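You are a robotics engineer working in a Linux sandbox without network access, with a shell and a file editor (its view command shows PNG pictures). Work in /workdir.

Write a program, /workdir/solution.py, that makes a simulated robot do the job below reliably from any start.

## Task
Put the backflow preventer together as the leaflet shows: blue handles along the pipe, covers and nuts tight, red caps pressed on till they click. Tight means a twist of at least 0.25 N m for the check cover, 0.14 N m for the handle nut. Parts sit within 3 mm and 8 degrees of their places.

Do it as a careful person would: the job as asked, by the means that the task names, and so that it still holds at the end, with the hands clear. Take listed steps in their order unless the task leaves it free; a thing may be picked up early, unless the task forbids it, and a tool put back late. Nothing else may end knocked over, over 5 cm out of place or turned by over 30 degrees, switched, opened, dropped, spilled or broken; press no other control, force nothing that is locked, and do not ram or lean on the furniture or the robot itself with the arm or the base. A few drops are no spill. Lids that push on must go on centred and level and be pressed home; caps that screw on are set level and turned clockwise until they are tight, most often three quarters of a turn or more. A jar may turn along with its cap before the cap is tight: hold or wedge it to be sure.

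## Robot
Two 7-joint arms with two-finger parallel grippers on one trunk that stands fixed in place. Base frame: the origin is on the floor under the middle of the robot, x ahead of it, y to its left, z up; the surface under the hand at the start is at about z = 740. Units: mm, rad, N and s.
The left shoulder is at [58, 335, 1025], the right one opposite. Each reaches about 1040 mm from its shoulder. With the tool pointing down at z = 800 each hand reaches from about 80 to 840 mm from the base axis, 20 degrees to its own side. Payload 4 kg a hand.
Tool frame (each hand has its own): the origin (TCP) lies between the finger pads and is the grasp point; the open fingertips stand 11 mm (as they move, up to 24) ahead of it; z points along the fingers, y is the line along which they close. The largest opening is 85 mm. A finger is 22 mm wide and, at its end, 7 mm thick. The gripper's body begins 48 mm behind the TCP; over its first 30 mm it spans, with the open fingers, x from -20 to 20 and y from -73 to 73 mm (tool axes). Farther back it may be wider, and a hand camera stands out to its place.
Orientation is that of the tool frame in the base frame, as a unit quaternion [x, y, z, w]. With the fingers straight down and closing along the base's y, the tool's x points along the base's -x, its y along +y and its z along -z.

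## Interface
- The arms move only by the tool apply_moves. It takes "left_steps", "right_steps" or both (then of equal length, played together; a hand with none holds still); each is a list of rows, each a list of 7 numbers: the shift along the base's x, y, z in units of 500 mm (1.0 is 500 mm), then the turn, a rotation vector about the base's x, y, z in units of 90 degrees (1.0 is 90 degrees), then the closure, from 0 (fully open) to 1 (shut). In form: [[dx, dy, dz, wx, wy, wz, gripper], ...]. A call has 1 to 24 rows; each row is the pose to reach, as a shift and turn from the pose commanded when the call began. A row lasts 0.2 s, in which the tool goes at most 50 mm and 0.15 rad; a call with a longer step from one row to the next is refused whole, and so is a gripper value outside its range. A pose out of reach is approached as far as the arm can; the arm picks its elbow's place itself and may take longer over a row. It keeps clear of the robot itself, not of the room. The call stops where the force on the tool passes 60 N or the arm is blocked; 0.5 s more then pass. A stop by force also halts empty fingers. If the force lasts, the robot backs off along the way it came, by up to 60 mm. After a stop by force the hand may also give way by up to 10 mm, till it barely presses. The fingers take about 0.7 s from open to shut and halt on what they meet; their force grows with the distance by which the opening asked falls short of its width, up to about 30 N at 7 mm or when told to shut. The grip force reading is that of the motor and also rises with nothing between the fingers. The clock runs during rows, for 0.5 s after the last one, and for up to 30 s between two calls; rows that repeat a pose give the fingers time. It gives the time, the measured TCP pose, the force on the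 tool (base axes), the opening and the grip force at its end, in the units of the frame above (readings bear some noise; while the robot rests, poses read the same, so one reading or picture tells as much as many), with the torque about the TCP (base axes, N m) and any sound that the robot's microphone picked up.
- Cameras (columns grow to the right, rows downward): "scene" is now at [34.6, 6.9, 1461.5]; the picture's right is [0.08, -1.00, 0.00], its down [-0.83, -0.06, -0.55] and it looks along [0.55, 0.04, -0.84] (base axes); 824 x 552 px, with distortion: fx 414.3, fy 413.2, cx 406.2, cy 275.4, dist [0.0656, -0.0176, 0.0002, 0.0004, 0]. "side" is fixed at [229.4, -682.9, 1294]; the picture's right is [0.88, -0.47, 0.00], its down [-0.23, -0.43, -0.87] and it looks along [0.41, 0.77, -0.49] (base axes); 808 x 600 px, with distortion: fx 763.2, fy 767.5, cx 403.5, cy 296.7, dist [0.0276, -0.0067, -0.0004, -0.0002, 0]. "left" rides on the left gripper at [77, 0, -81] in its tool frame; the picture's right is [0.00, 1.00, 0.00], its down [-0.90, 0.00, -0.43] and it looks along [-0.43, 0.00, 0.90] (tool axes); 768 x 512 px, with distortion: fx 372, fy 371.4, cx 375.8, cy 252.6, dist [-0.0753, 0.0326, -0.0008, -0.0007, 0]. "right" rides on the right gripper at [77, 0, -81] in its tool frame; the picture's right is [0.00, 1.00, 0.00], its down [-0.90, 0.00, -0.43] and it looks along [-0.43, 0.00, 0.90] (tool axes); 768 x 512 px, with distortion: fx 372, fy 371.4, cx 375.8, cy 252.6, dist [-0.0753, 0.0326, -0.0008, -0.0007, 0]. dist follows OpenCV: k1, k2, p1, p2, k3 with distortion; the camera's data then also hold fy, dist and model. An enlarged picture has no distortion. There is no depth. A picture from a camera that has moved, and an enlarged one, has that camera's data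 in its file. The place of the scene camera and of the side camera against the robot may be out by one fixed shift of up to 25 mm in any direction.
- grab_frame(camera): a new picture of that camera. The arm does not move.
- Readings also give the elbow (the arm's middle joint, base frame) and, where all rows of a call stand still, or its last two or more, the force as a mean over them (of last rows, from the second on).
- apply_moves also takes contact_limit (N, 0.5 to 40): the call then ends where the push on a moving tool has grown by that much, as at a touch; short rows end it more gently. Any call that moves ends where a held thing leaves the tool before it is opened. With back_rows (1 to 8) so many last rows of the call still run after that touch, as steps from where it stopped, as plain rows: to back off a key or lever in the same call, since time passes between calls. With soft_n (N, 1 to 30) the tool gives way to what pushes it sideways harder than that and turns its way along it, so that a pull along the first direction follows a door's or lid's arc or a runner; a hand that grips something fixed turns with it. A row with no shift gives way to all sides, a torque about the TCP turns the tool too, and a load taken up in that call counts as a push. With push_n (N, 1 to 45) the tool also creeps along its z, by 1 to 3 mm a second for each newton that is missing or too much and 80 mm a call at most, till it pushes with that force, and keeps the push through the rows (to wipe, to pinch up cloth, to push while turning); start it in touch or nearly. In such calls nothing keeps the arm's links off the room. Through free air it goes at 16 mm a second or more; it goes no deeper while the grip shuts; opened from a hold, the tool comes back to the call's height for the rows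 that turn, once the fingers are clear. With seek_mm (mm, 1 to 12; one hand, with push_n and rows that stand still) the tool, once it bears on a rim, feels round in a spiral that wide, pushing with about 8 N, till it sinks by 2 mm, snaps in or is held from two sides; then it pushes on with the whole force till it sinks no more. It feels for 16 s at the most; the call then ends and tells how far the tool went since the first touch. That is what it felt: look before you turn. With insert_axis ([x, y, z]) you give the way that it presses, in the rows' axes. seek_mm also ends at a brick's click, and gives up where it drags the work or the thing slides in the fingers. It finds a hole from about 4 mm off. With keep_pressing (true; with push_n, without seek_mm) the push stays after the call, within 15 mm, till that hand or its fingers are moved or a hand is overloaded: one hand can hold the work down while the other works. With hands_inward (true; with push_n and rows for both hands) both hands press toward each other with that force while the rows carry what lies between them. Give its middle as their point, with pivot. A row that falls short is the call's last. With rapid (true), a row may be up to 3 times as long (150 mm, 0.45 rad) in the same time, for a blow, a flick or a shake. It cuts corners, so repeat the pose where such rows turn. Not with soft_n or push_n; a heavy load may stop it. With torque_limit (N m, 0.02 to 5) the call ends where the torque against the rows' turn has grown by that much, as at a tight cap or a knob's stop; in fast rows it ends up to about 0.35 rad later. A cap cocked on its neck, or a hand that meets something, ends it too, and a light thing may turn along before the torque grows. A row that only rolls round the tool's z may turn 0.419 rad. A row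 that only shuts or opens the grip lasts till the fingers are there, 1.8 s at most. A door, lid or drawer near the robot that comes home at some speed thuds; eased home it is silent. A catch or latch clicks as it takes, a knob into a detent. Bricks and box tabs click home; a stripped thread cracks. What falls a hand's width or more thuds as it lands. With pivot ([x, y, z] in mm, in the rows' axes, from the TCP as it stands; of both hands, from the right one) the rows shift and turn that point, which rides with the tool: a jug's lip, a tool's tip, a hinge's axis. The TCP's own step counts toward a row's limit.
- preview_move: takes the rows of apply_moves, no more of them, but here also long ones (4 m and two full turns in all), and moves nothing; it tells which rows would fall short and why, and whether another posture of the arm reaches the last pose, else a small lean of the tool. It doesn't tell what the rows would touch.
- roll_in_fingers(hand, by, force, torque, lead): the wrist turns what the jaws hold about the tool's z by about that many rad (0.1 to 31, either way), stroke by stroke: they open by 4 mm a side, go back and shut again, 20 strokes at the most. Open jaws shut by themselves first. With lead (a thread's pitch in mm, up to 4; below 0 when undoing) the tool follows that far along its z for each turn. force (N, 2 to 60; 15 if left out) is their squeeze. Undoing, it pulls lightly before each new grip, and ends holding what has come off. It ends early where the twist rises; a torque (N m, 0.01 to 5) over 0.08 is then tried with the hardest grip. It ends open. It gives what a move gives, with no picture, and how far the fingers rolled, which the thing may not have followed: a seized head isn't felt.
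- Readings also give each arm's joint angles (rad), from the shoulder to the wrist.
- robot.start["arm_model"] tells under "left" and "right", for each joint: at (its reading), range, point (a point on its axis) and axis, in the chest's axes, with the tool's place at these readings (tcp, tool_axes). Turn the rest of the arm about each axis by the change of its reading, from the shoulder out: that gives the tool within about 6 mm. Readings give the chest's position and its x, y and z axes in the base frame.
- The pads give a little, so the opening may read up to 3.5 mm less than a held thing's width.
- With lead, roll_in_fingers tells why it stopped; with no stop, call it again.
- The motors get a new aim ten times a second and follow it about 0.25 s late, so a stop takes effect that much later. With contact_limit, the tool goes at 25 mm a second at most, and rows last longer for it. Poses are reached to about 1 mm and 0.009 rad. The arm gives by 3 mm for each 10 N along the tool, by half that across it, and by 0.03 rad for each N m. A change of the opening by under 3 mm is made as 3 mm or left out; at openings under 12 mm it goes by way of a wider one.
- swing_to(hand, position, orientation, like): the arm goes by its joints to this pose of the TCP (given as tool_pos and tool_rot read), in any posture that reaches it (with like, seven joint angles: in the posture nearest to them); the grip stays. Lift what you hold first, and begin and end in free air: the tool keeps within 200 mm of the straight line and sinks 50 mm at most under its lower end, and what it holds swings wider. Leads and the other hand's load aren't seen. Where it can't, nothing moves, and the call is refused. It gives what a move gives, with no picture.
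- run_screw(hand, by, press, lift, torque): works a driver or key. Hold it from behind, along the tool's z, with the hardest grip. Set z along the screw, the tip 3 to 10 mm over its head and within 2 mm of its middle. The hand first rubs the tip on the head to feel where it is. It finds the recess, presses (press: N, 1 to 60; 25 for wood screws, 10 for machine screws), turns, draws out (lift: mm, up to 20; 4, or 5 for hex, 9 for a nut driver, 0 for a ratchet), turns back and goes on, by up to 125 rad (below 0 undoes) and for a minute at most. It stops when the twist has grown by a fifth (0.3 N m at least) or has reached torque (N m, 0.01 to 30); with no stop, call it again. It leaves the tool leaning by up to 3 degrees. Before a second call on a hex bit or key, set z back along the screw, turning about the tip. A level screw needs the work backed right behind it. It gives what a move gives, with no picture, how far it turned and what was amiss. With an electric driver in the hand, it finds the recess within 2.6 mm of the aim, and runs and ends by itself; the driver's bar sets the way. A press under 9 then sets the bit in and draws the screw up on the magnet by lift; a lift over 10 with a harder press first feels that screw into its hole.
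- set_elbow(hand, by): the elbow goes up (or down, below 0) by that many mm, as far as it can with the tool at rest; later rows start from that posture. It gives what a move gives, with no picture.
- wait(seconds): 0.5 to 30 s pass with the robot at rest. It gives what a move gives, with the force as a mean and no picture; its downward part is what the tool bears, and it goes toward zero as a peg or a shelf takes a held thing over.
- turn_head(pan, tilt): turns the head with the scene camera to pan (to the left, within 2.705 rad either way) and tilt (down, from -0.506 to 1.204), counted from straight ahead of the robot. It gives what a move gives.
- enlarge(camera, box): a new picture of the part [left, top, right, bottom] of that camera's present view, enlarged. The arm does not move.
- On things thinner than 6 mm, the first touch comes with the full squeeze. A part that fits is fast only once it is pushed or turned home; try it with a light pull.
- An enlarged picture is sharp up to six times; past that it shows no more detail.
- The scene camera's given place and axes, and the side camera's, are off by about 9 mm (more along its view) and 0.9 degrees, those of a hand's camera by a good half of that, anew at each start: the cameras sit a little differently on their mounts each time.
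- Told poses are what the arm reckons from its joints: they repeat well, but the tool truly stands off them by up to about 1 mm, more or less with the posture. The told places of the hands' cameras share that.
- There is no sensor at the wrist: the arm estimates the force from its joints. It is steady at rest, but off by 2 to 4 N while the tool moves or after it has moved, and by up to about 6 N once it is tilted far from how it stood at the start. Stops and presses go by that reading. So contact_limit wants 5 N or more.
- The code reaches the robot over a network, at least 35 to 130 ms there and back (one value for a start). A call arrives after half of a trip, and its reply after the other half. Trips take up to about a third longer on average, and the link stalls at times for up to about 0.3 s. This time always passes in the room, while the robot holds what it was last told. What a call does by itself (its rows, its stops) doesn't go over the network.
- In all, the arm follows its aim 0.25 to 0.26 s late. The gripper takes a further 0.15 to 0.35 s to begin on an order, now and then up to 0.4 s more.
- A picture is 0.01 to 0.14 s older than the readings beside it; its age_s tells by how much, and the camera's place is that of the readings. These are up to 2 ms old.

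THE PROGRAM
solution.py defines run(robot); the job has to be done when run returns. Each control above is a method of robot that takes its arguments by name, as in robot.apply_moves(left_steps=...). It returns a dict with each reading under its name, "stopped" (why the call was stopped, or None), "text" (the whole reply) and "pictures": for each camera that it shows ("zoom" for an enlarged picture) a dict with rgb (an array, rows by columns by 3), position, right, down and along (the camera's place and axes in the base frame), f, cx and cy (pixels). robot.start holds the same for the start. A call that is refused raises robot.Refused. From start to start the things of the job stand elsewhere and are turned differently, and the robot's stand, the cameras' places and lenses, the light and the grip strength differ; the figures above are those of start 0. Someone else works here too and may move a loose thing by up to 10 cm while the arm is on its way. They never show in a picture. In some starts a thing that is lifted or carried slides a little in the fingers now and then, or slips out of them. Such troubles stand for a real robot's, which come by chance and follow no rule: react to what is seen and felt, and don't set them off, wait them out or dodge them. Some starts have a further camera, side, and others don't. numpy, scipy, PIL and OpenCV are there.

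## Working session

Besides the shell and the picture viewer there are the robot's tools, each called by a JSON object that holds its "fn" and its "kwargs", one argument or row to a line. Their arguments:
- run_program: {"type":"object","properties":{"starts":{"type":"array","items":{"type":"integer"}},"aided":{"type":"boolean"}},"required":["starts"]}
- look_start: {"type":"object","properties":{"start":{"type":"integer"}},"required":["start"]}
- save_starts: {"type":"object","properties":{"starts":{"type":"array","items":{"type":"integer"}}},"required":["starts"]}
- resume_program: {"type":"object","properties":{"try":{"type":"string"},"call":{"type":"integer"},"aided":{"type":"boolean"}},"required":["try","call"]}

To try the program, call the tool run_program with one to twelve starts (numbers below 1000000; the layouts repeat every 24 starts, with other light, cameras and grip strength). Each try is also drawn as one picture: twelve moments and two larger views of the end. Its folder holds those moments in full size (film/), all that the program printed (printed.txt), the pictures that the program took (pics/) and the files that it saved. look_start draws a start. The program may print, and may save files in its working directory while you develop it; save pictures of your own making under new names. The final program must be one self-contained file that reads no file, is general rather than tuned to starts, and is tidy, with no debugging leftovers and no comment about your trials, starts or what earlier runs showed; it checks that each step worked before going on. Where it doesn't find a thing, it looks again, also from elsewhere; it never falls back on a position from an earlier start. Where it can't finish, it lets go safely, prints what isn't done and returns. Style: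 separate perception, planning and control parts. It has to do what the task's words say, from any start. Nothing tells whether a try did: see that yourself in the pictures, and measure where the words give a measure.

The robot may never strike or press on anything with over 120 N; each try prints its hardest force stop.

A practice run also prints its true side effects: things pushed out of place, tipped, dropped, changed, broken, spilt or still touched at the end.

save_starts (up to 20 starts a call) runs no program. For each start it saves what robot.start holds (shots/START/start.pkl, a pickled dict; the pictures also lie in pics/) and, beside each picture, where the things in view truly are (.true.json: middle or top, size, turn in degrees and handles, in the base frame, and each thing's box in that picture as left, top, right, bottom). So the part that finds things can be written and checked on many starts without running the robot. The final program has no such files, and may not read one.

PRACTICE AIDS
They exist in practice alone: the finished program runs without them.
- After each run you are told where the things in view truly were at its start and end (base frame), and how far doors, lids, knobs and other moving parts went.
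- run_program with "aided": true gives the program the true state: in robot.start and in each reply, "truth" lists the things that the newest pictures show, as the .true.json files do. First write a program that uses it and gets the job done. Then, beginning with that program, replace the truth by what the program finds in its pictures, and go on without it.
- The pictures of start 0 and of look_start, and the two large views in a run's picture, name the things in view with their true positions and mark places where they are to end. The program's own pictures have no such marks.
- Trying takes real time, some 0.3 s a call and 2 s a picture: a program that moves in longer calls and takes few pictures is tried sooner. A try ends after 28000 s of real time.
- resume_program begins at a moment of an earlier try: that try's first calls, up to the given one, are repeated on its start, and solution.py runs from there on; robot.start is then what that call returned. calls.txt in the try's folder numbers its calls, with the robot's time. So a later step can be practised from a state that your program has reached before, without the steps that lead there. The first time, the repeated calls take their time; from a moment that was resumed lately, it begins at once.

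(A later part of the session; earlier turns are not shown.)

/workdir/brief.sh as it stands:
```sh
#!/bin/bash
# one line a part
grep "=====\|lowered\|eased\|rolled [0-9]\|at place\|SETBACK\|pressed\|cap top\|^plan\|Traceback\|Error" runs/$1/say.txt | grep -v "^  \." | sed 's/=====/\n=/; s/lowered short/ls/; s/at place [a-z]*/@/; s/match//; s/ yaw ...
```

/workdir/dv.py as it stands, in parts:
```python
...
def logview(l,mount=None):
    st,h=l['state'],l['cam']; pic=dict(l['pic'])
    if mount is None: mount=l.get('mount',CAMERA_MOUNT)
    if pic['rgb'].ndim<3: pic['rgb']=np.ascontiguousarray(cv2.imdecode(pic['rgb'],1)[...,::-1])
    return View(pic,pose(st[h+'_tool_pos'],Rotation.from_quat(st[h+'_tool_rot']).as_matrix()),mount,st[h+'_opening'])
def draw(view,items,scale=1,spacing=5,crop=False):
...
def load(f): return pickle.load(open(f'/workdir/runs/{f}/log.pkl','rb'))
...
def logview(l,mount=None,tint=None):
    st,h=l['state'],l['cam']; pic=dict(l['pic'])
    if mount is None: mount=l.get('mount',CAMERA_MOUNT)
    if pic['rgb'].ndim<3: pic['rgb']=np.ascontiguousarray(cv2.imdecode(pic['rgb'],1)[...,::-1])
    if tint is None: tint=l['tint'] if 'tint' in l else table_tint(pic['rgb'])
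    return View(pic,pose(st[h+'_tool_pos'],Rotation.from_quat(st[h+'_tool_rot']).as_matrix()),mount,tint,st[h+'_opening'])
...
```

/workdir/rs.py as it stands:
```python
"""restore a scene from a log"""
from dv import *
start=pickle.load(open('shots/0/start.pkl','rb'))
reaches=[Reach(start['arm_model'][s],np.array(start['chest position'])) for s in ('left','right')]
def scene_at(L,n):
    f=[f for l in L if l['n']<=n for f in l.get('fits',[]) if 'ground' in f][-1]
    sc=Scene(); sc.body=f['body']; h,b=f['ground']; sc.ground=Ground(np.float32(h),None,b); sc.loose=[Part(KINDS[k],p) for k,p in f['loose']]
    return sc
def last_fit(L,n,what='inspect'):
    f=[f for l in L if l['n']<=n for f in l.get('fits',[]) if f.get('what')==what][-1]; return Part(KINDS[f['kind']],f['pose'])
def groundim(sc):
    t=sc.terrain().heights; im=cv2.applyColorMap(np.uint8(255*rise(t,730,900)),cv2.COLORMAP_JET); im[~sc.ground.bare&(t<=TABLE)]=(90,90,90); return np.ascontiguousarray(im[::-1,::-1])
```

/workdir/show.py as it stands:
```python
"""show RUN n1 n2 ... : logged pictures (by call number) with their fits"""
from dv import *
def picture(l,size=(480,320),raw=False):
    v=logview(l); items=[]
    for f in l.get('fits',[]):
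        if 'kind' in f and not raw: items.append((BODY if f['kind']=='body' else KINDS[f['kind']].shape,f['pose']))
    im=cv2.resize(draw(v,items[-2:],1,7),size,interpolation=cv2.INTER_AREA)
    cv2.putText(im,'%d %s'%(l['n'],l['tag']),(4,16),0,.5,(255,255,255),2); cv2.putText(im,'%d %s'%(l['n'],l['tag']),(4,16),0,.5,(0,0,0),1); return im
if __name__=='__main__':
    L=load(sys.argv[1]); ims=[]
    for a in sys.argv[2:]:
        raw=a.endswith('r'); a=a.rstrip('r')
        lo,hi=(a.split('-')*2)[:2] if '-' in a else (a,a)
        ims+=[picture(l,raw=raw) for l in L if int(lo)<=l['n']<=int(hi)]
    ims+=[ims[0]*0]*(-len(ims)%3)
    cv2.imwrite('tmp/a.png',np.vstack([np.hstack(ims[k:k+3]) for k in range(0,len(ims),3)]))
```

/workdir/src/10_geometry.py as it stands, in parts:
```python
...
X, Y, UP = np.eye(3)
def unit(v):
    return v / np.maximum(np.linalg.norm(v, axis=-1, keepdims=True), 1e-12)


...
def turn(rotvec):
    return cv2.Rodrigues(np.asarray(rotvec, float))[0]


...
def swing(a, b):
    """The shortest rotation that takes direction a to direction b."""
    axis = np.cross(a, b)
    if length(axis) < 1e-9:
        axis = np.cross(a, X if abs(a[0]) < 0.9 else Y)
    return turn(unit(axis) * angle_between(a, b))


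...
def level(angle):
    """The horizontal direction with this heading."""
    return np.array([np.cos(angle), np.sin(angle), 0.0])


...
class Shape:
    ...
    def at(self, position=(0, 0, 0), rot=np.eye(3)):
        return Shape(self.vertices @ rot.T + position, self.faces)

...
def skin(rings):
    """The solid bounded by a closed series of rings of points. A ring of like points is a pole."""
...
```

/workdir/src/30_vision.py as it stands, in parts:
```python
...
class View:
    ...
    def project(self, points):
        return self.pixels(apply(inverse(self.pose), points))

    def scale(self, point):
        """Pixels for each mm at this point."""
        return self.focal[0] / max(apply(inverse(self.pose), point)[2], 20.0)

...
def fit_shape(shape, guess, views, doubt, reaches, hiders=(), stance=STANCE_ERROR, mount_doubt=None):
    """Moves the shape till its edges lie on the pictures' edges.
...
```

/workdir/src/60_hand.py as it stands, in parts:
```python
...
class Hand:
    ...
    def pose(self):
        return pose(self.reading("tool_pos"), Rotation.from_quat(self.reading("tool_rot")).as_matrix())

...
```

View /workdir/tmp/a.png

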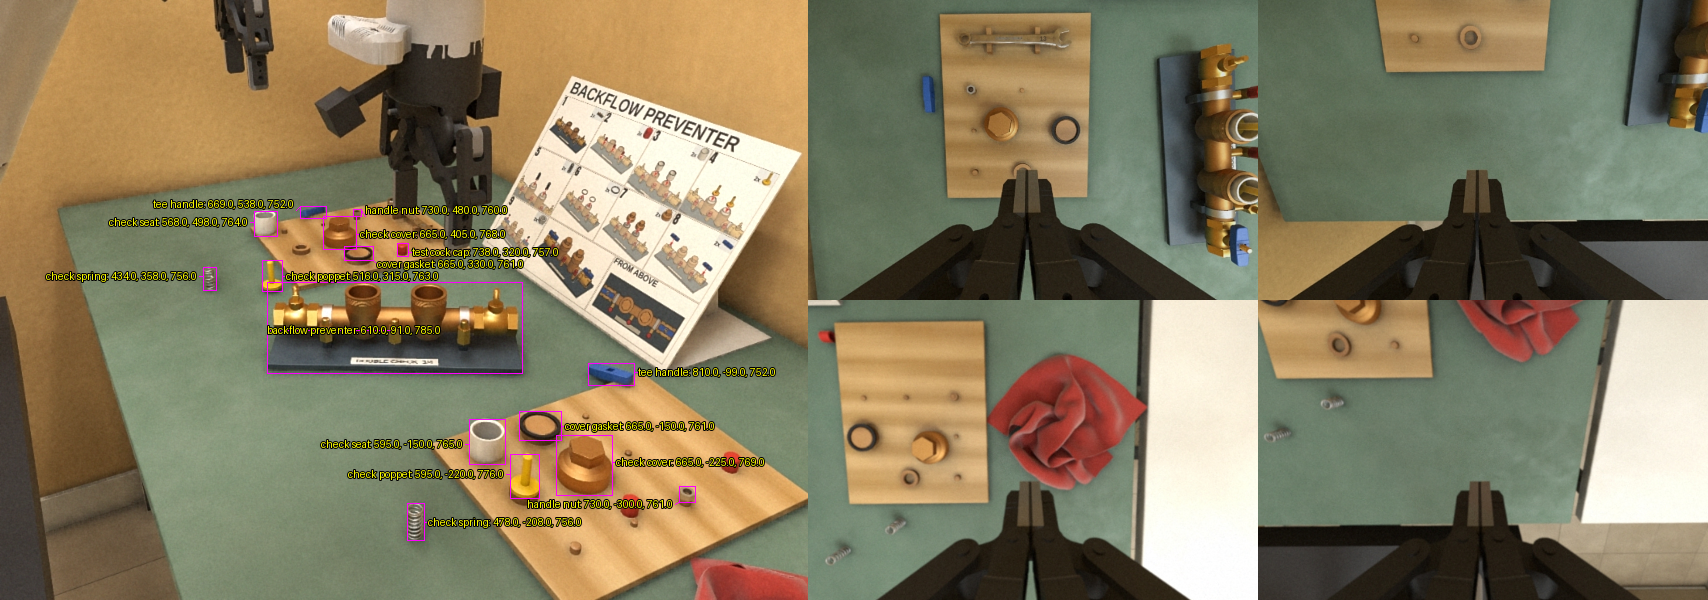

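```bash
cd /workdir && python3 - <<'EOF'
from rs import *
j=json.load(open('start0/pics/000_side.json')); print({k:j[k] for k in j})
def ray(u,v):
    K=np.array([[j['f'],0,j['cx']],[0,j['fy'],j['cy']],[0,0,1]]); p=cv2.undistortPoints(np.float32([[[u,v]]]),K,np.array(j['dist']))[0,0]
    return np.array(j['right'])*p[0]+np.array(j['down'])*p[1]+np.array(j['along'])
o=np.array(j['position'])
for b,t in (((668,362),(800,152)),((483,243),(572,77))):
    r=ray(*b); B=o+r*(742-o[2])/r[2]; r=ray(*t); T=o+r*(B[1]-o[1])/r[1]; print(B,T,np.degrees(np.arctan2(T[2]-B[2],T[0]-B[0])))
EOF
./brief.sh 024_start28 300 | grep -v "no way\|out of reach" ; grep -n "out of reach" runs/024_start28/say.txt | head -3 | cut -c1-300
```

```text
{'position': [229.4, -682.9, 1294.0], 'right': [0.8832, -0.4689, 0.0], 'down': [-0.2277, -0.4288, -0.8742], 'along': [0.4099, 0.7722, -0.4855], 'f': 763.2, 'cx': 403.5, 'cy': 296.7, 'fy': 767.5, 'dist': [0.0276, -0.0067, -0.0004, -0.0002, 0], 'model': 'radial', 'age_s': 0.112}
[ 915.56 -116.97  742.  ] [1070.88 -116.97  995.52] 58.50652303490022
[902.91 297.04 742.  ] [1058.05  297.04 1001.5 ] 59.12674626011536

cap left (86, -40) [709. 444. 759.] 163.3 real 260  ls 0.74 [0.35 0.26]  @ [0.29 0.15 1.98] tilt 0.2 0.73 HOME cap top 73.19 [] cap top 71.99 ['heard: snap']  @ [ 0.15 -0.04 0.82] tilt 0.2 0.81 HOME 
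cap right (0, -40) [761. -88. 757.] 228.7 real 344 plan (10, 11, 7) w 16.8 cost 1.1 lean 10 -> (0, -40) cost 0.7 drop 0.0 lean 10 ls 0.42 [-0.03 0.45]  @ [0.04 0.08 1.91] tilt 0.3 0.68 HOME cap top 71.94 ['heard: snap']  @ [-0.12 -0.14 0.36] tilt 0.4 0.73 HOME 
seat left (42, 0) [519. 423. 764.] 540.8 real 703 plan (0, 27, 5) w 36 cost 1.6 lean 0 -> (42, 0) cost 1.0 drop 0.8 lean 0 ls 0.42 [-0.32 -0.36]  @ [-0.28 -0.28 0.64] tilt 0.2 0.80 HOME 
seat right (-42, 0) [545. -99. 765.] 584.0 real 759 plan (0, 27, 5) w 36 cost 1.6 lean 0 -> (-42, 0) cost 1.0 drop 0.8 lean 0 ls 0.17 [0.61 0.09]  @ [0.41 0.01 0.29] tilt 0.1 0.73 HOME 
poppet left (42, 0) [457. 382. 763.] 623.6 real 817  ls 0.31 [ 0.29 -0.02]  @ [ 0.53 -0.08 0.64] tilt 0.4 0.73 HOME 
poppet right (-42, 0) [530. -7. 751.] 664.9 real 876 plan (-80, 39, 2) w 9 cost 17.7 lean 25 -> (-42, 0) cost 43.6 drop 3.5 lean 80 ls -0.41 [-0.38 -0.09]  @ [-0.12 0.03 0.05] tilt 0.2 0.84 HOME 
spring left (42, 0) [498. 317. 749.] 713.8 real 938 plan (70, 28, 2) w 15.5 cost 35.2 lean 14 -> (42, 0) cost 33.9 drop 3.3 lean 70 ls 25.60 [-0.43 -0.46] ls 25.44 [ 0.91 -0.4 ] ls 26.23 [0.44 0.4 ] ls 26.66 [ 0.61 -0.06] SETBACK spring Setback the spring does not go in SETBACK spring Setback a pose
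handle right (-128, 0) [ 683. -128. 754.] 840.5 real 1116  ls 1.14 [ 0.53 -0.55]  @ [ 0.33 -0.15 1.47] tilt 1.2 0.77 HOME 
nut right (-128, 0) [ 680. -249. 762.] 897.3 real 1199  SETBACK nut Setback stopped in row 15 (right hand): the held thing left the tool; the commanded pose is now the measured one  @ [0.21 0.2 2.61] tilt 1.0 0.22 no  @ [4.02 2.29 1.81] tilt 86.0 0.35 no 

453:  .451 799.9  left_st=17 [613.1, 156.6, 929.4] F[-1.8, 0.5, 0.2] T-0.2 o23.6/0.1 q[-1.8, -1.8, 3.1] left hand out of reach, approached as far as the arm can: row 4 (row 4: joint 7 at its end (1 is at the shoulder); short by 0.0 mm and 0.07 rad)
454:SETBACK spring Setback a pose was out of reach
456:  .453 800.9  left_st=14 [612.9, 157.0, 929.5] F[0.9, -0.6, 1.0] T-0.21 o23.6/0.1 q[-1.9, -1.9, 3.1] left hand out of reach, approached as far as the arm can: row 1 (row 1: joint 7 at its end (1 is at the shoulder); short by 1.0 mm and 0.105 rad)
```

```bash
cd /workdir && n=$(grep -n "===== spring" runs/024_start28/say.txt | head -1 | cut -d: -f1); sed -n "$((n)),$((n+32))p" runs/024_start28/say.txt | cut -c1-220; sed -n 446,452p runs/024_start28/say.txt | cut -c1-220;  n=$(grep -n "===== nut right" runs/024_start28/say.txt | head -1 | cut -d: -f1); sed -n "$((n)),$((n+22))p" runs/024_start28/say.txt | cut -c1-250
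```

```text
===== spring left (42, 0) [498. 317. 749.] 713.8 real 938
  .405 718.8  right_s=21 [400.4, -449.8, 1000.2] F[-1.5, -0.9, 0.3] T0.06 o60.5/0.1 q[-1.0, 1.2, 0.0]
  .406 721.1  left_st=9 [485.9, 321.1, 847.4] F[1.1, -0.9, 2.1] T-0.09 o40.0/0.0 q[0.1, 0.8, 0.4]
  .408 726.4  left_st=23 [493.5, 325.0, 847.3] F[0.9, -0.7, 0.7] T-0.14 o40.0/0.0 q[0.6, 0.8, -1.3]
inspect spring [496.76 316.8  751.39] moved [-0.8  -0.13  2.17] foot 740.0 tilt 75.9 match 0.31 out 0.29
  .410 732.1  left_st=23 [491.9, 316.7, 847.5] F[0.9, -2.2, 0.9] T-0.07 o40.0/0.1 q[0.0, 0.5, 0.6]
  .411 736.1  left_st=17 [490.8, 311.3, 847.7] F[-0.7, -1.3, 1.2] T-0.25 o40.0/0.1 q[-0.3, 0.6, 1.8]
inspect spring [500.21 323.08 742.56] moved [ 2.65  6.15 -6.66] foot 733.1 tilt 96.3 match 0.28 out 0.23
plan (70, 28, 2) w 15.5 cost 35.2 lean 14 -> (42, 0) cost 33.9 drop 3.3 lean 70
  .413 739.4  left_st=10 [494.8, 302.4, 783.1] F[0.7, -2.2, 2.9] T-0.17 o25.2/0.1 q[-0.1, 0.6, 1.1]
last look match 0.35 all 0.29 [ 0.09 -0.05 -0.35]
  .415 740.7  left_st=3 [497.1, 302.6, 783.8] F[0.9, -1.9, 0.8] T-0.15 o25.2/0.1 q[-0.1, 0.7, 1.2]
  .416 742.8  contact=6.0 left_st=8 [497.0, 306.2, 766.4] F[-0.5, -0.2, 4.1] T-0.06 o25.2/0.0 q[-0.1, 0.6, 1.2]
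  .417 744.2  left_st=2 [498.3, 306.2, 766.7] F[0.7, -2.3, 4.9] T-0.03 o15.7/16.7 q[-0.1, 0.6, 1.2]
  .418 746.8  contact=15 left_st=10 [497.4, 306.8, 790.2] F[0.9, -1.8, 0.6] T-0.33 o15.7/16.2 q[-0.1, 0.7, 1.2]
load spring shift [0.33 0.09 0.14] turn [-0.  -0.1 -0.7] match 0.50
  .420 752.3  left_st=24 [597.1, 155.7, 892.9] F[-3.6, -1.4, -0.2] T-0.18 o15.7/17.0 q[0.9, -0.7, -0.7]
body [-0.46  0.63 -0.33] [0.01 0.02 0.22] z 739.45 match 0.71
  .422 753.6  left_st=3 [597.2, 155.3, 889.0] F[-4.3, -1.2, -0.7] T-0.26 o15.7/16.4 q[0.9, -0.7, -0.7]
load spring shift [0.35 0.12 0.96] turn [-0.   0.9  0.6] match 0.54
body [-0.03  0.1  -0.07] [ 0.04  0.08 -0.19] z 739.37 match 0.70
correct [-0.75  1.02  0.81] [-1.49  0.83  0.33]
  .425 755.1  left_st=3 [596.5, 156.4, 890.2] F[-4.7, 0.0, -0.3] T-0.44 o15.7/16.7 q[0.9, -0.7, -0.7]
  .426 757.6  contact=6.0 left_st=21 [596.0, 156.1, 877.2] F[-4.7, 0.1, -0.7] T-0.31 o15.7/16.2 q[0.9, -0.8, -0.7] stopped in row 10 (left hand): TOUCH
lowered short 25.60 [-0.43 -0.46]
  .427 758.8  left_st=3 [596.7, 156.7, 890.0] F[-5.0, -0.4, -1.0] T-0.49 o15.7/17.1 q[0.9, -0.7, -0.7]
load spring shift [ 0.37 -0.06  1.07] turn [-0.   1.1  1. ] match 0.55
body [-0.11 -0.32  0.19] [0.03 0.08 0.05] z 739.56 match 0.70
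correct [-0.38 -0.67  0.1 ] [-0.56  0.1  -0.15]
  .430 760.2  left_st=3 [596.1, 155.5, 889.7] F[-4.3, -0.6, -2.3] T-0.42 o15.7/16.5 q[0.9, -0.7, -0.7]
  .431 762.8  contact=6.0 left_st=20 [597.0, 156.0, 877.2] F[-5.1, -1.0, -1.9] T-0.06 o15.7/16.6 q[0.9, -0.8, -0.7] stopped in row 10 (left hand): TOUCH
lowered short 25.44 [ 0.91 -0.4 ]
  .432 763.9  left_st=3 [595.5, 155.8, 890.7] F[-5.3, -2.5, -1.3] T-0.21 o15.7/16.6 q[0.9, -0.7, -0.7]
  .443 779.3  contact=6.0 left_st=9 [397.5, -40.7, 775.4] F[-4.6, 0.1, -1.4] T-0.11 o15.1/16.2 q[0.3, -0.9, -0.0]
  .444 780.6  left_st=2 [397.5, -40.7, 775.5] F[-4.6, 0.0, -1.2] T-0.1 o23.6/0.0 q[0.3, -0.9, -0.0]
  .445 782.4  left_st=6 [369.8, -40.8, 786.6] F[-3.2, -1.7, -2.3] T-0.18 o23.6/0.1 q[0.2, -1.0, -0.0]
  .446 787.2  left_st=14 [606.5, 162.5, 929.1] F[1.3, -0.8, 0.8] T-0.1 o23.6/0.0 q[-0.8, -1.4, 2.8]
  .448 792.5  left_st=23 [614.6, 165.6, 930.0] F[0.4, -2.5, 1.6] T-0.1 o23.6/0.1 q[-0.7, -1.0, 0.5]
inspect spring [628.22 161.8  833.46] moved [9.06 3.49 1.93] foot 818.0 tilt 56.5 match 0.24 out 0.19
  .450 798.1  left_st=23 [612.9, 157.1, 930.2] F[0.7, -0.5, 1.5] T-0.3 o23.6/0.1 q[-1.2, -1.4, 2.8]
===== nut right (-128, 0) [ 680. -249.  762.] 897.3 real 1199
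  .551 899.5  left_st=8 [400.0, 470.5, 999.6] F[0.8, -0.6, 1.4] T-0.22 o40.3/0.0 q[-1.9, -1.7, 2.5]
  .552 902.7  right_s=13 [666.9, -248.8, 859.5] F[-1.1, -2.0, 1.1] T-0.04 o40.9/0.2 q[-0.7, 1.3, -0.5]
  .554 908.0  right_s=23 [673.1, -243.1, 860.0] F[-2.0, -1.4, -0.3] T0.34 o40.9/0.2 q[-1.0, 1.3, 1.6]
inspect nut [ 680.27 -249.48  760.93] moved [ 0.24 -0.4  -0.91] foot 757.7 tilt 0.0 match 0.79 out 0.28
plan (0, 3.2, 2) w 13.1 cost 4.1 lean 0 -> (-128, 0) cost 0.0 drop 0.0 lean 0
  .556 914.2  right_s=24 [680.6, -249.6, 796.7] F[-1.8, -0.2, 2.0] T0.04 o23.6/0.0 q[-0.7, 1.2, -0.5]
  .557 915.0  right_s=1 [680.4, -249.5, 796.4] F[-1.9, 0.0, 2.0] T0.03 o23.6/0.1 q[-0.7, 1.2, -0.5]
last look match 0.85 all 0.81 [-0.04 -0.04  0.14]
  .559 916.2  right_s=3 [680.5, -249.5, 796.5] F[-1.9, -0.1, 2.0] T0.02 o23.6/0.0 q[-0.7, 1.2, -0.5]
  .560 918.0  contact=6.0 right_s=6 [679.8, -249.1, 782.7] F[-1.4, -1.0, 1.8] T-0.03 o23.6/0.1 q[-0.7, 1.2, -0.5]
  .561 919.4  right_s=2 [679.9, -249.1, 782.8] F[-1.2, -1.1, 1.9] T-0.04 o12.8/17.3 q[-0.7, 1.2, -0.5]
  .562 921.9  contact=15 right_s=10 [679.9, -249.7, 807.7] F[-0.9, 0.4, -0.5] T0.12 o12.8/17.8 q[-0.7, 1.2, -0.5]
load nut shift [0.04 0.07 0.46] turn [ 0.  -0.2  0.1] match 0.91
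  .564 925.5  right_s=17 [451.5, 136.1, 882.5] F[-1.2, -2.0, 0.4] T0.09 o5.2/0.1 q[-0.9, 1.3, -0.4] heard: thud stopped in row 15 (right hand): the held thing left the tool; the commanded pose is now the measured one
SETBACK nut Setback stopped in row 15 (right hand): the held thing left the tool; the commanded pose is now the measured one
  .565 926.8  right_s=2 [451.6, 136.0, 882.4] F[-1.6, -1.5, 0.3] T0.03 o13.1/0.0 q[-0.9, 1.3, -0.4]
  .566 928.6  right_s=6 [451.2, 136.8, 912.5] F[-0.2, -0.3, 0.0] T-0.06 o13.1/0.1 q[-0.9, 1.4, -0.4]
  .567 933.2  right_s=20 [399.5, -450.4, 1000.0] F[-1.2, 0.4, 1.1] T-0.05 o13.1/0.1 q[-0.9, 1.2, 0.1]
  .568 936.0  left_st=11 [439.8, 170.1, 1009.7] F[1.8, -0.8, 1.3] T-0.29 o0.0/17.6 q[-1.6, -1.5, 1.9]
  .570 938.2  left_st=7 [580.4, 170.8, 1009.6] F[-0.5, -0.7, 1.3] T-0.25 o0.0/16.9 q[-1.5, -1.4, 2.0]
  .572 940.2  left_st=7 [720.2, 170.5, 1009.7] F[-1.0, 0.0, -0.2] T-0.07 o0.0/17.1 q[-1.4, -1.3, 2.2]
  .574 942.9  left_st=10 [719.5, 440.0, 1010.1] F[-2.1, -1.6, 0.5] T-0.11 o0.0/17.5 q[-1.5, -1.2, 2.6]
```

```bash
cd /workdir && rm -f tmp/a.png; python3 show.py 024_start28 407r 409 412 414 419 421-424
```

```text
(no output)
```

View /workdir/tmp/a.png

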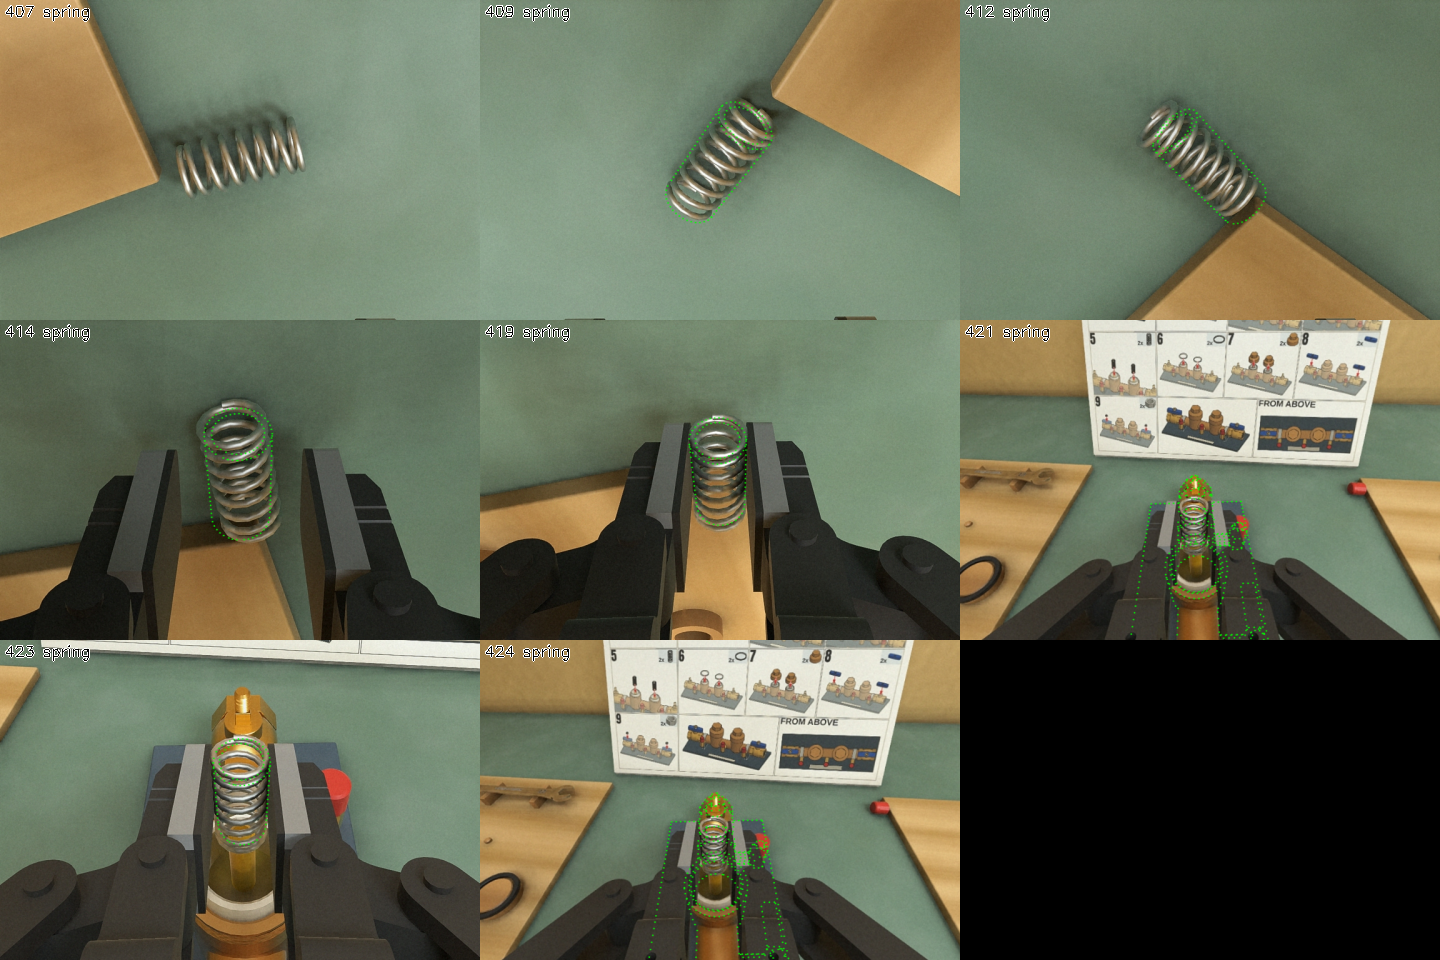

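```bash
cd /workdir && rm -f tmp/a.png; python3 - <<'EOF'
from rs import *
L=load('024_start28'); ims=[]
for n in (407,409,412,414):
    l=[l for l in L if l['n']==n][0]; v=logview(l); c=v.project(np.array([498,317,747.7])); r=26*v.scale(np.array([498,317,747.7])); s=250/r
    ims.append(cv2.warpAffine(v.rgb[...,::-1],np.array([[s,0,250-c[0]*s],[0,s,250-c[1]*s]]),(500,500),flags=cv2.INTER_CUBIC))
L=load('024_start33'); S=[l for l in L if l['tag']=='spring' and l['box']]; print([(l['n'],[f.get('what') for f in l.get('fits',[])]) for l in S])
p=last_fit(L,S[1]['n'])
for l in S[:2]:
    v=logview(l); c=v.project(p.middle); r=26*v.scale(p.middle); s=250/r
    ims.append(cv2.warpAffine(v.rgb[...,::-1],np.array([[s,0,250-c[0]*s],[0,s,250-c[1]*s]]),(500,500),flags=cv2.INTER_CUBIC))
cv2.imwrite('tmp/a.png',np.vstack([np.hstack(ims[:3]),np.hstack(ims[3:])]))
EOF
```

```text
[(305, []), (307, ['inspect']), (309, ['last']), (314, ['load']), (318, ['load']), (325, ['place']), (328, []), (330, ['inspect']), (332, ['last']), (337, ['load']), (341, ['load']), (348, ['place'])]
```

View /workdir/tmp/a.png

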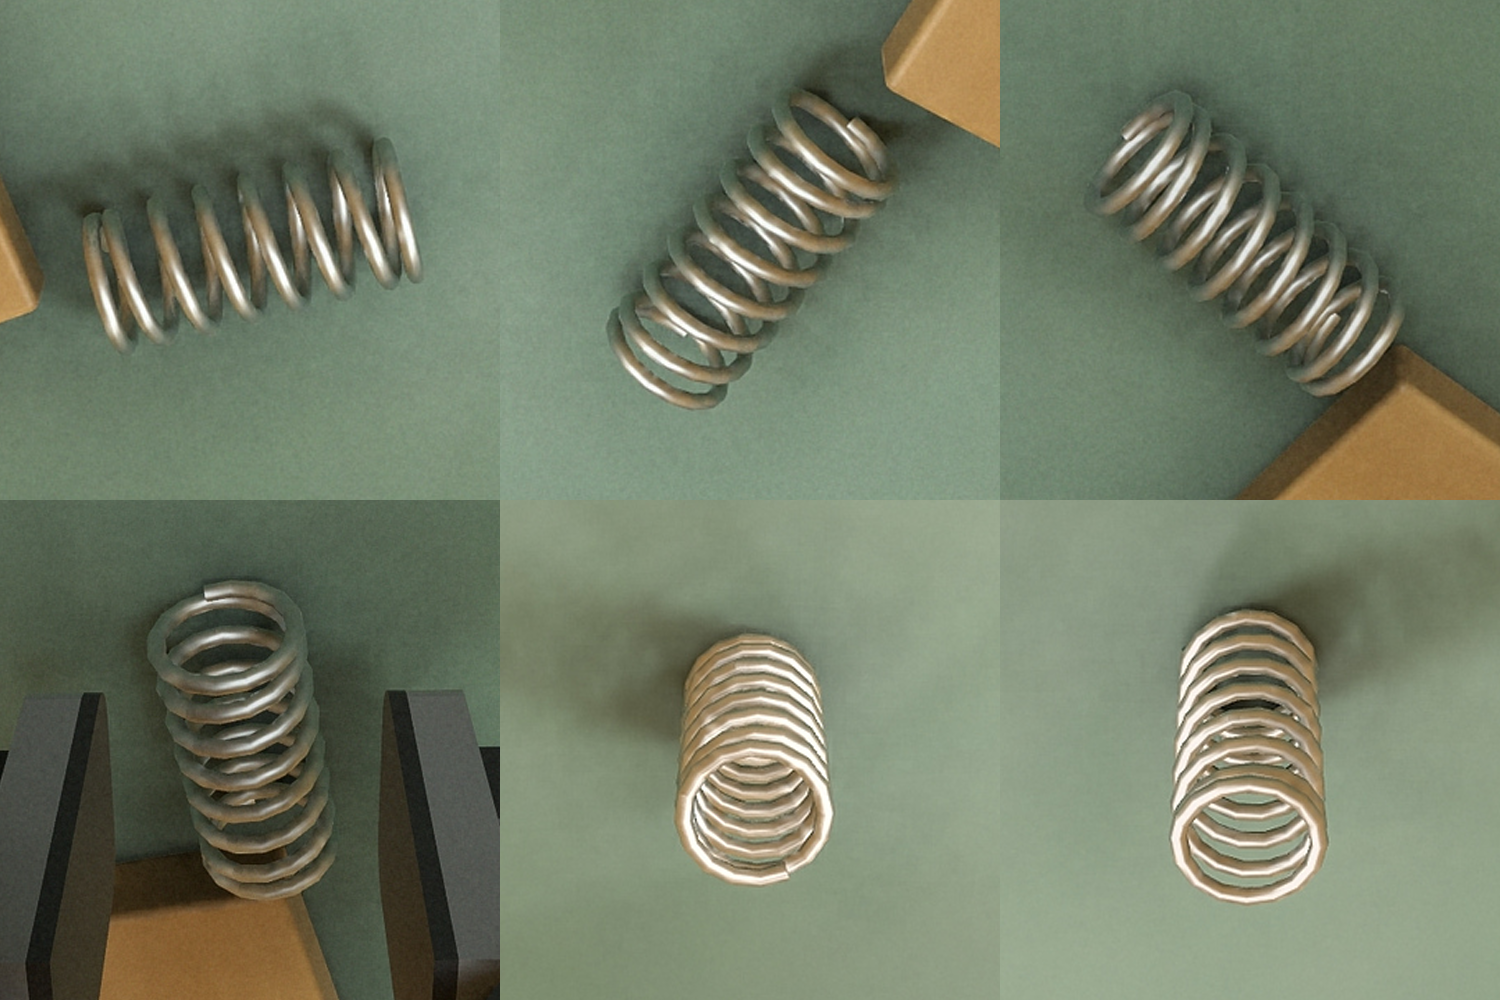

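```bash
cd /workdir && rm -f tmp/a.png; cat > helix.py <<'EOF'
from rs import *
def coil(R=6.9,r=0.8,turns=8,a=1,p0=1.7,H=33,sides=8,hand=1,per=14):
    t=np.linspace(0,turns,round(turns*per)+1); z=np.interp(t,[0,a,turns-a,turns],[.85,.85+a*p0,H-.85-a*p0,H-.85])
    out=np.array([level(hand*2*np.pi*k) for k in t]); rings=[[ (R+r*np.cos(b))*o+(h-hand*r*np.sin(b))*UP for b in np.arange(sides)*2*np.pi/sides] for o,h in zip(out,z)]
    rings=[[R*out[0]+z[0]*UP]*sides]+rings+[[R*out[-1]+z[-1]*UP]*sides]
    s=skin(rings); s.crease[:]=False; return s
def best(shape,guess,views,phases=12,doubt=[1.5,1.5,1.5,.05,.05,.3],reaches=(1.5,1,.6,.4)):
    return sorted((fit_shape(shape.at((0,0,-16.5)),guess@pose((0,0,16.5),turn(a*UP)),views,doubt,reaches) for a in np.arange(phases)*2*np.pi/phases),key=lambda f:-f.match)
if __name__=='__main__':
    L=load('024_start28'); V=[logview(l) for l in L if l['n'] in (407,409,412,414)]
    g=pose((498,317,747.7),swing(UP,level(np.radians(85))))@pose((0,0,-16.5))
    p=last_fit(L,409); print(p.pose[:3,2])
    g=pose((498,317,747.7),swing(UP,unit(p.pose[:3,2]*(1,1,0))))@pose((0,0,-16.5))
    for hand in (1,-1):
        s=coil(hand=hand); print((s.normals*(s.vertices[s.faces].mean(1)-unit(s.vertices[s.faces].mean(1)*(1,1,0))*6.9)*(1,1,0)).sum(1).mean())
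        t0=time.time(); F=best(s,g,V); print(hand,[round(f.match,2) for f in F],F[0].pose[:3,3],F[0].pose[:3,2],time.time()-t0)
        if hand==1 or F[0].match>B[0].match: B=(F[0],s)
    f,s=B
    ims=[cv2.resize(draw(v,[(s,f.pose@pose((0,0,-16.5)))],2,4,crop=1.0),(750,500)) for v in V]
    cv2.imwrite('tmp/a.png',np.vstack([np.hstack(ims[:2]),np.hstack(ims[2:])]))
    pickle.dump(f.pose,open('tmp/helix.pkl','wb'))
EOF
python3 helix.py
```

```text
[-0.02  0.97  0.24]
0.35577217218198276
1 [0.4, 0.4, 0.39, 0.38, 0.38, 0.36, 0.36, 0.35, 0.34, 0.33, 0.32, 0.32] [497.73 316.74 749.08] [0.05 1.   0.01] 0.9568288326263428
0.35577217218198276
-1 [0.36, 0.36, 0.36, 0.35, 0.35, 0.35, 0.34, 0.34, 0.34, 0.34, 0.34, 0.34] [498.33 316.82 747.86] [0.02 1.   0.01] 0.9720616340637207
```

View /workdir/tmp/a.png

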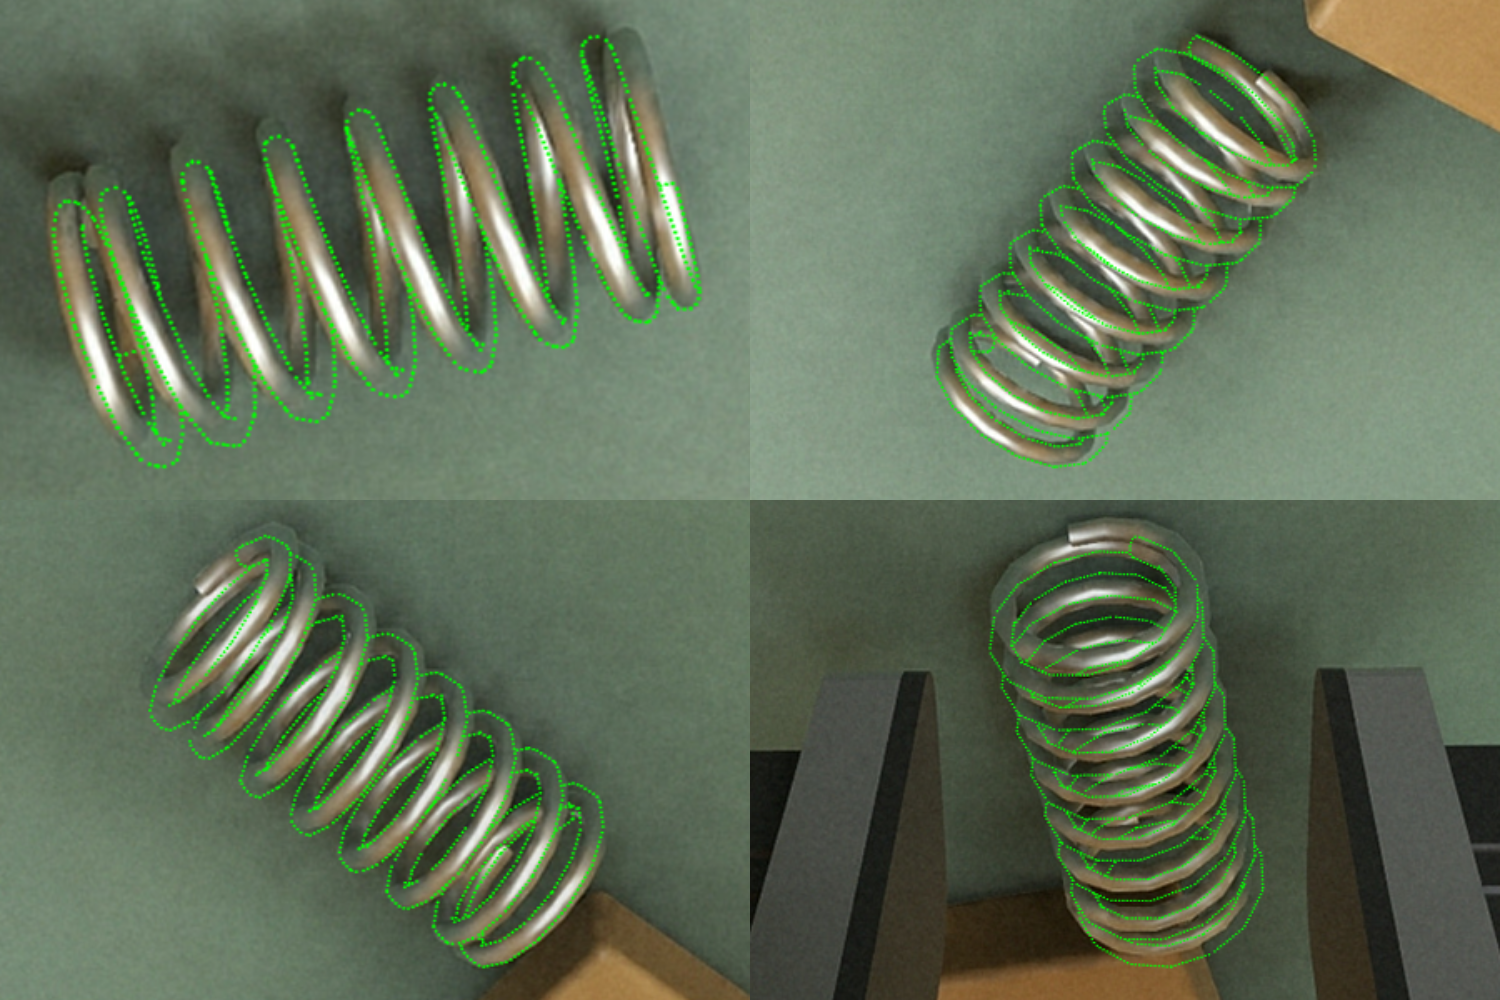

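```bash
cd /workdir && n=$(grep -n "===== spring" runs/024_start46/say.txt | head -1 | cut -d: -f1); m=$(grep -n "===== gasket" runs/024_start46/say.txt | head -1 | cut -d: -f1); sed -n "$((n)),$((m))p" runs/024_start46/say.txt | grep -v "^  \.[0-9]* [0-9.]*  *\(left_st\|right_s\)=[0-9]*[13-9] \|^body" | cut -c1-190
```

```text
===== spring right (-42, 0) [ 483. -224.  758.] 599.2 real 902
inspect spring [ 482.86 -224.42  756.5 ] moved [-0.17 -0.47 -1.23] foot 740.0 tilt 0.0 match 0.51 out 0.53
plan (0, 28, 7) w 15.5 cost 0.0 lean 0 -> (-42, 0) cost 0.0 drop 0.0 lean 0
last look match 0.54 all 0.51 [ 0.1 -0.1  0. ]
  .354 617.1  contact=6.0 right_s=8 [482.9, -224.8, 784.9] F[1.0, 0.1, 0.9] T0.07 o25.6/0.2 q[-0.5, 0.7, -0.5]
  .355 618.4  right_s=2 [483.0, -224.9, 785.2] F[1.1, 0.1, 0.8] T0.07 o15.6/16.8 q[-0.5, 0.7, -0.5]
  .356 621.0  contact=15 right_s=10 [482.8, -224.4, 810.0] F[0.1, 1.8, 0.3] T0.06 o15.6/16.4 q[-0.6, 0.7, -0.4]
load spring shift [-1.1  -0.3   0.42] turn [ 0.3 -2.3 -0. ] match 0.63
  .358 624.1  right_s=12 [531.8, -0.6, 904.1] F[0.9, 0.2, 0.8] T0.08 o15.6/16.6 q[-0.7, 1.2, -0.4]
load spring shift [-1.15 -0.26  0.42] turn [ 0.3 -2.2 -0. ] match 0.61
correct [0.09 0.13 0.58] [0.09 0.24 0.09]
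  .364 632.1  contact=6.0 right_s=23 [532.2, 0.1, 858.0] F[-3.2, 0.4, 2.7] T0.02 o15.6/16.8 q[-0.6, 1.1, -0.4]
lowered short 0.02 [0.22 0.3 ]
  .365 633.5  right_s=2 [532.0, 0.0, 855.8] F[-2.6, 0.1, -0.6] T0.03 o23.6/0.0 q[-0.6, 1.1, -0.4]
  .367 636.6  right_s=2 [531.1, -0.7, 886.5] F[-1.0, -0.4, 0.4] T-0.06 o60.0/0.1 q[-0.7, 1.2, -0.4]
  at place spring [ 0.41  0.17 -0.38] tilt 0.2 yaw 2 match 0.70 HOME
===== spring left (42, 0) [527. 429. 747.] 636.6 real 959
inspect spring [526.84 428.18 755.11] moved [ 0.22 -0.35  7.94] foot 740.0 tilt 59.0 match 0.32 out 0.23
inspect spring [528.09 427.46 750.04] moved [ 1.47 -1.07  2.88] foot 739.3 tilt 78.9 match 0.30 out 0.25
plan (60, 28, 2) w 15.5 cost 11.8 lean 23 -> (42, 0) cost 25.3 drop 2.8 lean 60
  .377 664.2  left_st=22 [552.9, 435.8, 790.1] F[0.6, 0.2, 1.0] T0.12 o25.6/0.0 q[-0.5, 1.4, 0.2]
last look match 0.43 all 0.33 [-0.15  0.51 -0.21]
  .380 667.7  contact=6.0 left_st=8 [547.5, 433.0, 771.8] F[-0.5, 0.5, 1.7] T0.25 o25.6/0.1 q[-0.4, 1.4, 0.2]
  .381 669.4  left_st=2 [548.7, 432.5, 774.9] F[0.4, 0.9, 2.6] T-0.12 o8.8/0.0 q[-0.4, 1.4, 0.2] stopped in row 2 (left hand): the held thing left the tool; the commanded pose is now the mea
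SETBACK spring Setback the fingers did not close on the spring as planned
  .382 670.8  left_st=2 [549.1, 432.4, 774.8] F[0.4, -0.1, 0.6] T-0.08 o17.2/0.1 q[-0.4, 1.4, 0.2]
===== spring left (42, 0) [528. 427. 750.] 672.5 real 999
inspect spring [525.65 425.21 756.41] moved [-2.44 -2.25  6.37] foot 740.9 tilt 56.6 match 0.39 out 0.20
inspect spring [524.88 424.67 748.73] moved [-3.21 -2.79 -1.31] foot 739.8 tilt 94.5 match 0.30 out 0.28
plan (-60, 28, 3.5) w 15.5 cost 8.0 lean 26 -> (42, 0) cost 26.6 drop 3.6 lean 60
last look match 0.18 all 0.27 [0.37 0.71 0.17]
  .394 699.3  contact=6.0 left_st=8 [505.3, 422.8, 768.9] F[-1.3, -2.0, 0.9] T0.27 o25.2/0.0 q[0.2, -0.3, -0.5]
  .395 700.7  left_st=2 [505.2, 422.8, 769.0] F[-1.3, -2.0, 0.8] T0.27 o15.6/19.0 q[0.2, -0.3, -0.5]
  .396 703.2  contact=15 left_st=10 [504.9, 422.8, 793.8] F[0.1, -1.1, -1.6] T-0.05 o15.6/18.9 q[0.1, -0.2, -0.5]
load spring shift [-1.98  1.33  1.86] turn [-0.4 -0.3  2.5] match 0.45 shift [-3.05  1.25  3.4 ] turn [-0.4 -1.9  2.2] match 0.49
load spring shift [-0.04  0.19  0.08] turn [-0.1  0.2  0.4] match 0.58
correct [-0.05  0.49  0.06] [-0.01 -0.05 -0.21]
  .404 712.7  contact=6.0 left_st=20 [602.3, 68.7, 888.4] F[-0.4, -1.1, 3.7] T0.16 o15.6/19.2 q[-0.9, 0.7, -1.4] stopped in row 6 (left hand): TOUCH
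lowered short 33.21 [ 0.08 -0.61]
load spring shift [-0.16  0.06  0.25] turn [-0.   0.1  0.4] match 0.56
correct [ 0.33 -0.9   0.5 ] [ 0.2  -0.06  0.29]
  .409 717.0  contact=6.0 left_st=21 [601.4, 68.8, 888.5] F[-0.6, -2.2, 3.1] T0.05 o15.6/19.3 q[-0.9, 0.7, -1.4] stopped in row 5 (left hand): TOUCH
lowered short 33.01 [-0.6   0.29]
load spring shift [-0.15  0.11  0.21] turn [-0.   0.3  0.4] match 0.57
correct [-0.99 -0.09  0.44] [-0.01 -0.05  0.15]
  .414 721.4  contact=6.0 left_st=20 [602.0, 68.9, 888.2] F[-0.3, -1.9, 2.2] T0.26 o15.6/19.3 q[-0.9, 0.7, -1.4] stopped in row 6 (left hand): TOUCH
lowered short 32.53 [ 0.58 -0.35]
load spring shift [-0.03  0.02  0.03] turn [-0.   0.3  0.3] match 0.54
correct [ 0.88 -0.07  0.07] [-0.38 -0.01  0.02]
  .419 725.8  contact=6.0 left_st=21 [602.2, 68.2, 888.2] F[-0.8, -2.7, 2.5] T0.08 o15.6/19.4 q[-0.9, 0.7, -1.4] stopped in row 6 (left hand): TOUCH
lowered short 32.94 [-0.33 -0.42]
SETBACK spring Setback the spring does not go in
  .422 735.8  contact=6.0 left_st=9 [379.1, 117.8, 768.9] F[-0.4, -1.7, 2.1] T0.15 o15.6/18.9 q[-0.8, 0.0, 0.2]
  .423 737.2  left_st=2 [379.1, 117.8, 768.9] F[-0.4, -1.7, 2.1] T0.16 o23.6/0.1 q[-0.8, 0.0, 0.2]
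  .425 742.0  left_st=12 [593.3, 54.8, 931.4] F[0.0, -0.6, 0.1] T0.13 o23.6/0.1 q[-0.8, 1.4, -0.1]
inspect spring [608.69  53.48 831.04] moved [ 5.47  6.72 -2.27] foot 816.9 tilt 64.2 match 0.39 out 0.20
inspect spring [609.76  54.   831.89] moved [ 6.54  7.24 -1.42] foot 817.3 tilt 61.8 match 0.28 out 0.16
  at place spring [ 0.72 -0.23  0.13] tilt 0.4 yaw -1 match 0.19 no
  at place spring [  9.09 -12.06  10.27] tilt 61.8 yaw -17 match 0.28 no
===== spring left (42, 0) [610.  54. 832.] 756.9 real 1127
inspect spring [607.11  54.77 833.66] moved [-2.64  0.77  1.77] foot 817.2 tilt 50.1 match 0.22 out 0.10
inspect spring [603.01  52.43 830.56] moved [-6.74 -1.57 -1.33] foot 814.1 tilt 0.0 match 0.26 out 0.00
SETBACK spring Missing the spring is not where it was seen
  .439 775.2  left_st=20 [419.9, 230.1, 1009.4] F[0.4, -0.5, 1.8] T0.1 o0.0/35.2 q[-1.0, 1.1, -0.6]
  .445 782.0  left_st=10 [720.2, 500.6, 1009.8] F[0.2, -0.6, -0.1] T-0.03 o0.0/34.8 q[-0.9, 0.9, -0.1]
survey body [567.43  23.41 740.1 ] 33.31345854986629 0.6923320482223025
stock cover[664. 305. 769.] t0 r0.73; cover[ 658. -313.  768.] t0 r0.67; handle[711. 445. 752.] t12 r0.91; handle[ 774. -345.  753.] t0 r0.88; gasket[665. 231. 762.] t0 r0.60; gasket[ 660. -
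slide [0. 0. 0.]
===== spring left (42, 0) [380.  96. 748.] 802.4 real 1203
inspect spring [379.86  95.58 750.13] moved [-0.56 -0.75  1.79] foot 740.0 tilt 81.1 match 0.38 out 0.29
inspect spring [379.62  95.39 749.18] moved [-0.81 -0.94  0.83] foot 739.1 tilt 98.4 match 0.34 out 0.30
plan (-40, 28, 2) w 15.5 cost 15.4 lean 42 -> (42, 0) cost 11.4 drop 0.9 lean 40
last look match 0.32 all 0.31 [0.26 0.29 1.01]
  .475 842.5  contact=6.0 left_st=8 [378.6, 121.5, 768.4] F[-0.3, -1.0, 2.0] T-0.11 o26.0/0.1 q[-1.0, 0.2, 0.2]
  .476 844.4  left_st=2 [378.7, 121.5, 768.4] F[-0.4, -1.0, 2.1] T-0.11 o15.6/16.5 q[-1.0, 0.2, 0.2]
  .477 846.9  contact=15 left_st=10 [379.2, 121.9, 793.1] F[1.4, -1.4, -0.5] T-0.1 o15.6/16.3 q[-1.1, 0.3, 0.3]
load spring shift [-0.07 -1.3   0.19] turn [ 0.7  0.8 -2.2] match 0.39 shift [-2.91 -1.47  3.32] turn [ 0.8  3.2 -2.6] match 0.52
load spring shift [ 1.09 -0.11 -1.45] turn [ 0.1  3.8 -0.4] match 0.57
correct [-0.55 -0.67 -1.2 ] [ 3.19 -1.64 -0.38]
  .485 859.0  contact=6.0 left_st=22 [592.4, 27.8, 856.6] F[0.2, -0.9, 2.2] T0.4 o15.6/16.4 q[-0.7, 1.8, 0.9]
lowered short 0.19 [ 0.9  -0.26]
  .486 860.2  left_st=2 [592.3, 27.5, 856.4] F[-0.1, -0.8, 2.3] T0.32 o23.6/0.1 q[-0.7, 1.8, 0.9]
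  .488 863.4  left_st=2 [582.5, 8.3, 876.7] F[1.1, -0.2, -0.7] T0.18 o59.6/0.1 q[-0.7, 1.9, 0.9]
  at place spring [ 0.29 -0.33 -0.07] tilt 1.2 yaw -2 match 0.46 HOME
===== gasket right (42, 0) [ 660. -238.  760.] 863.4 real 1295
```

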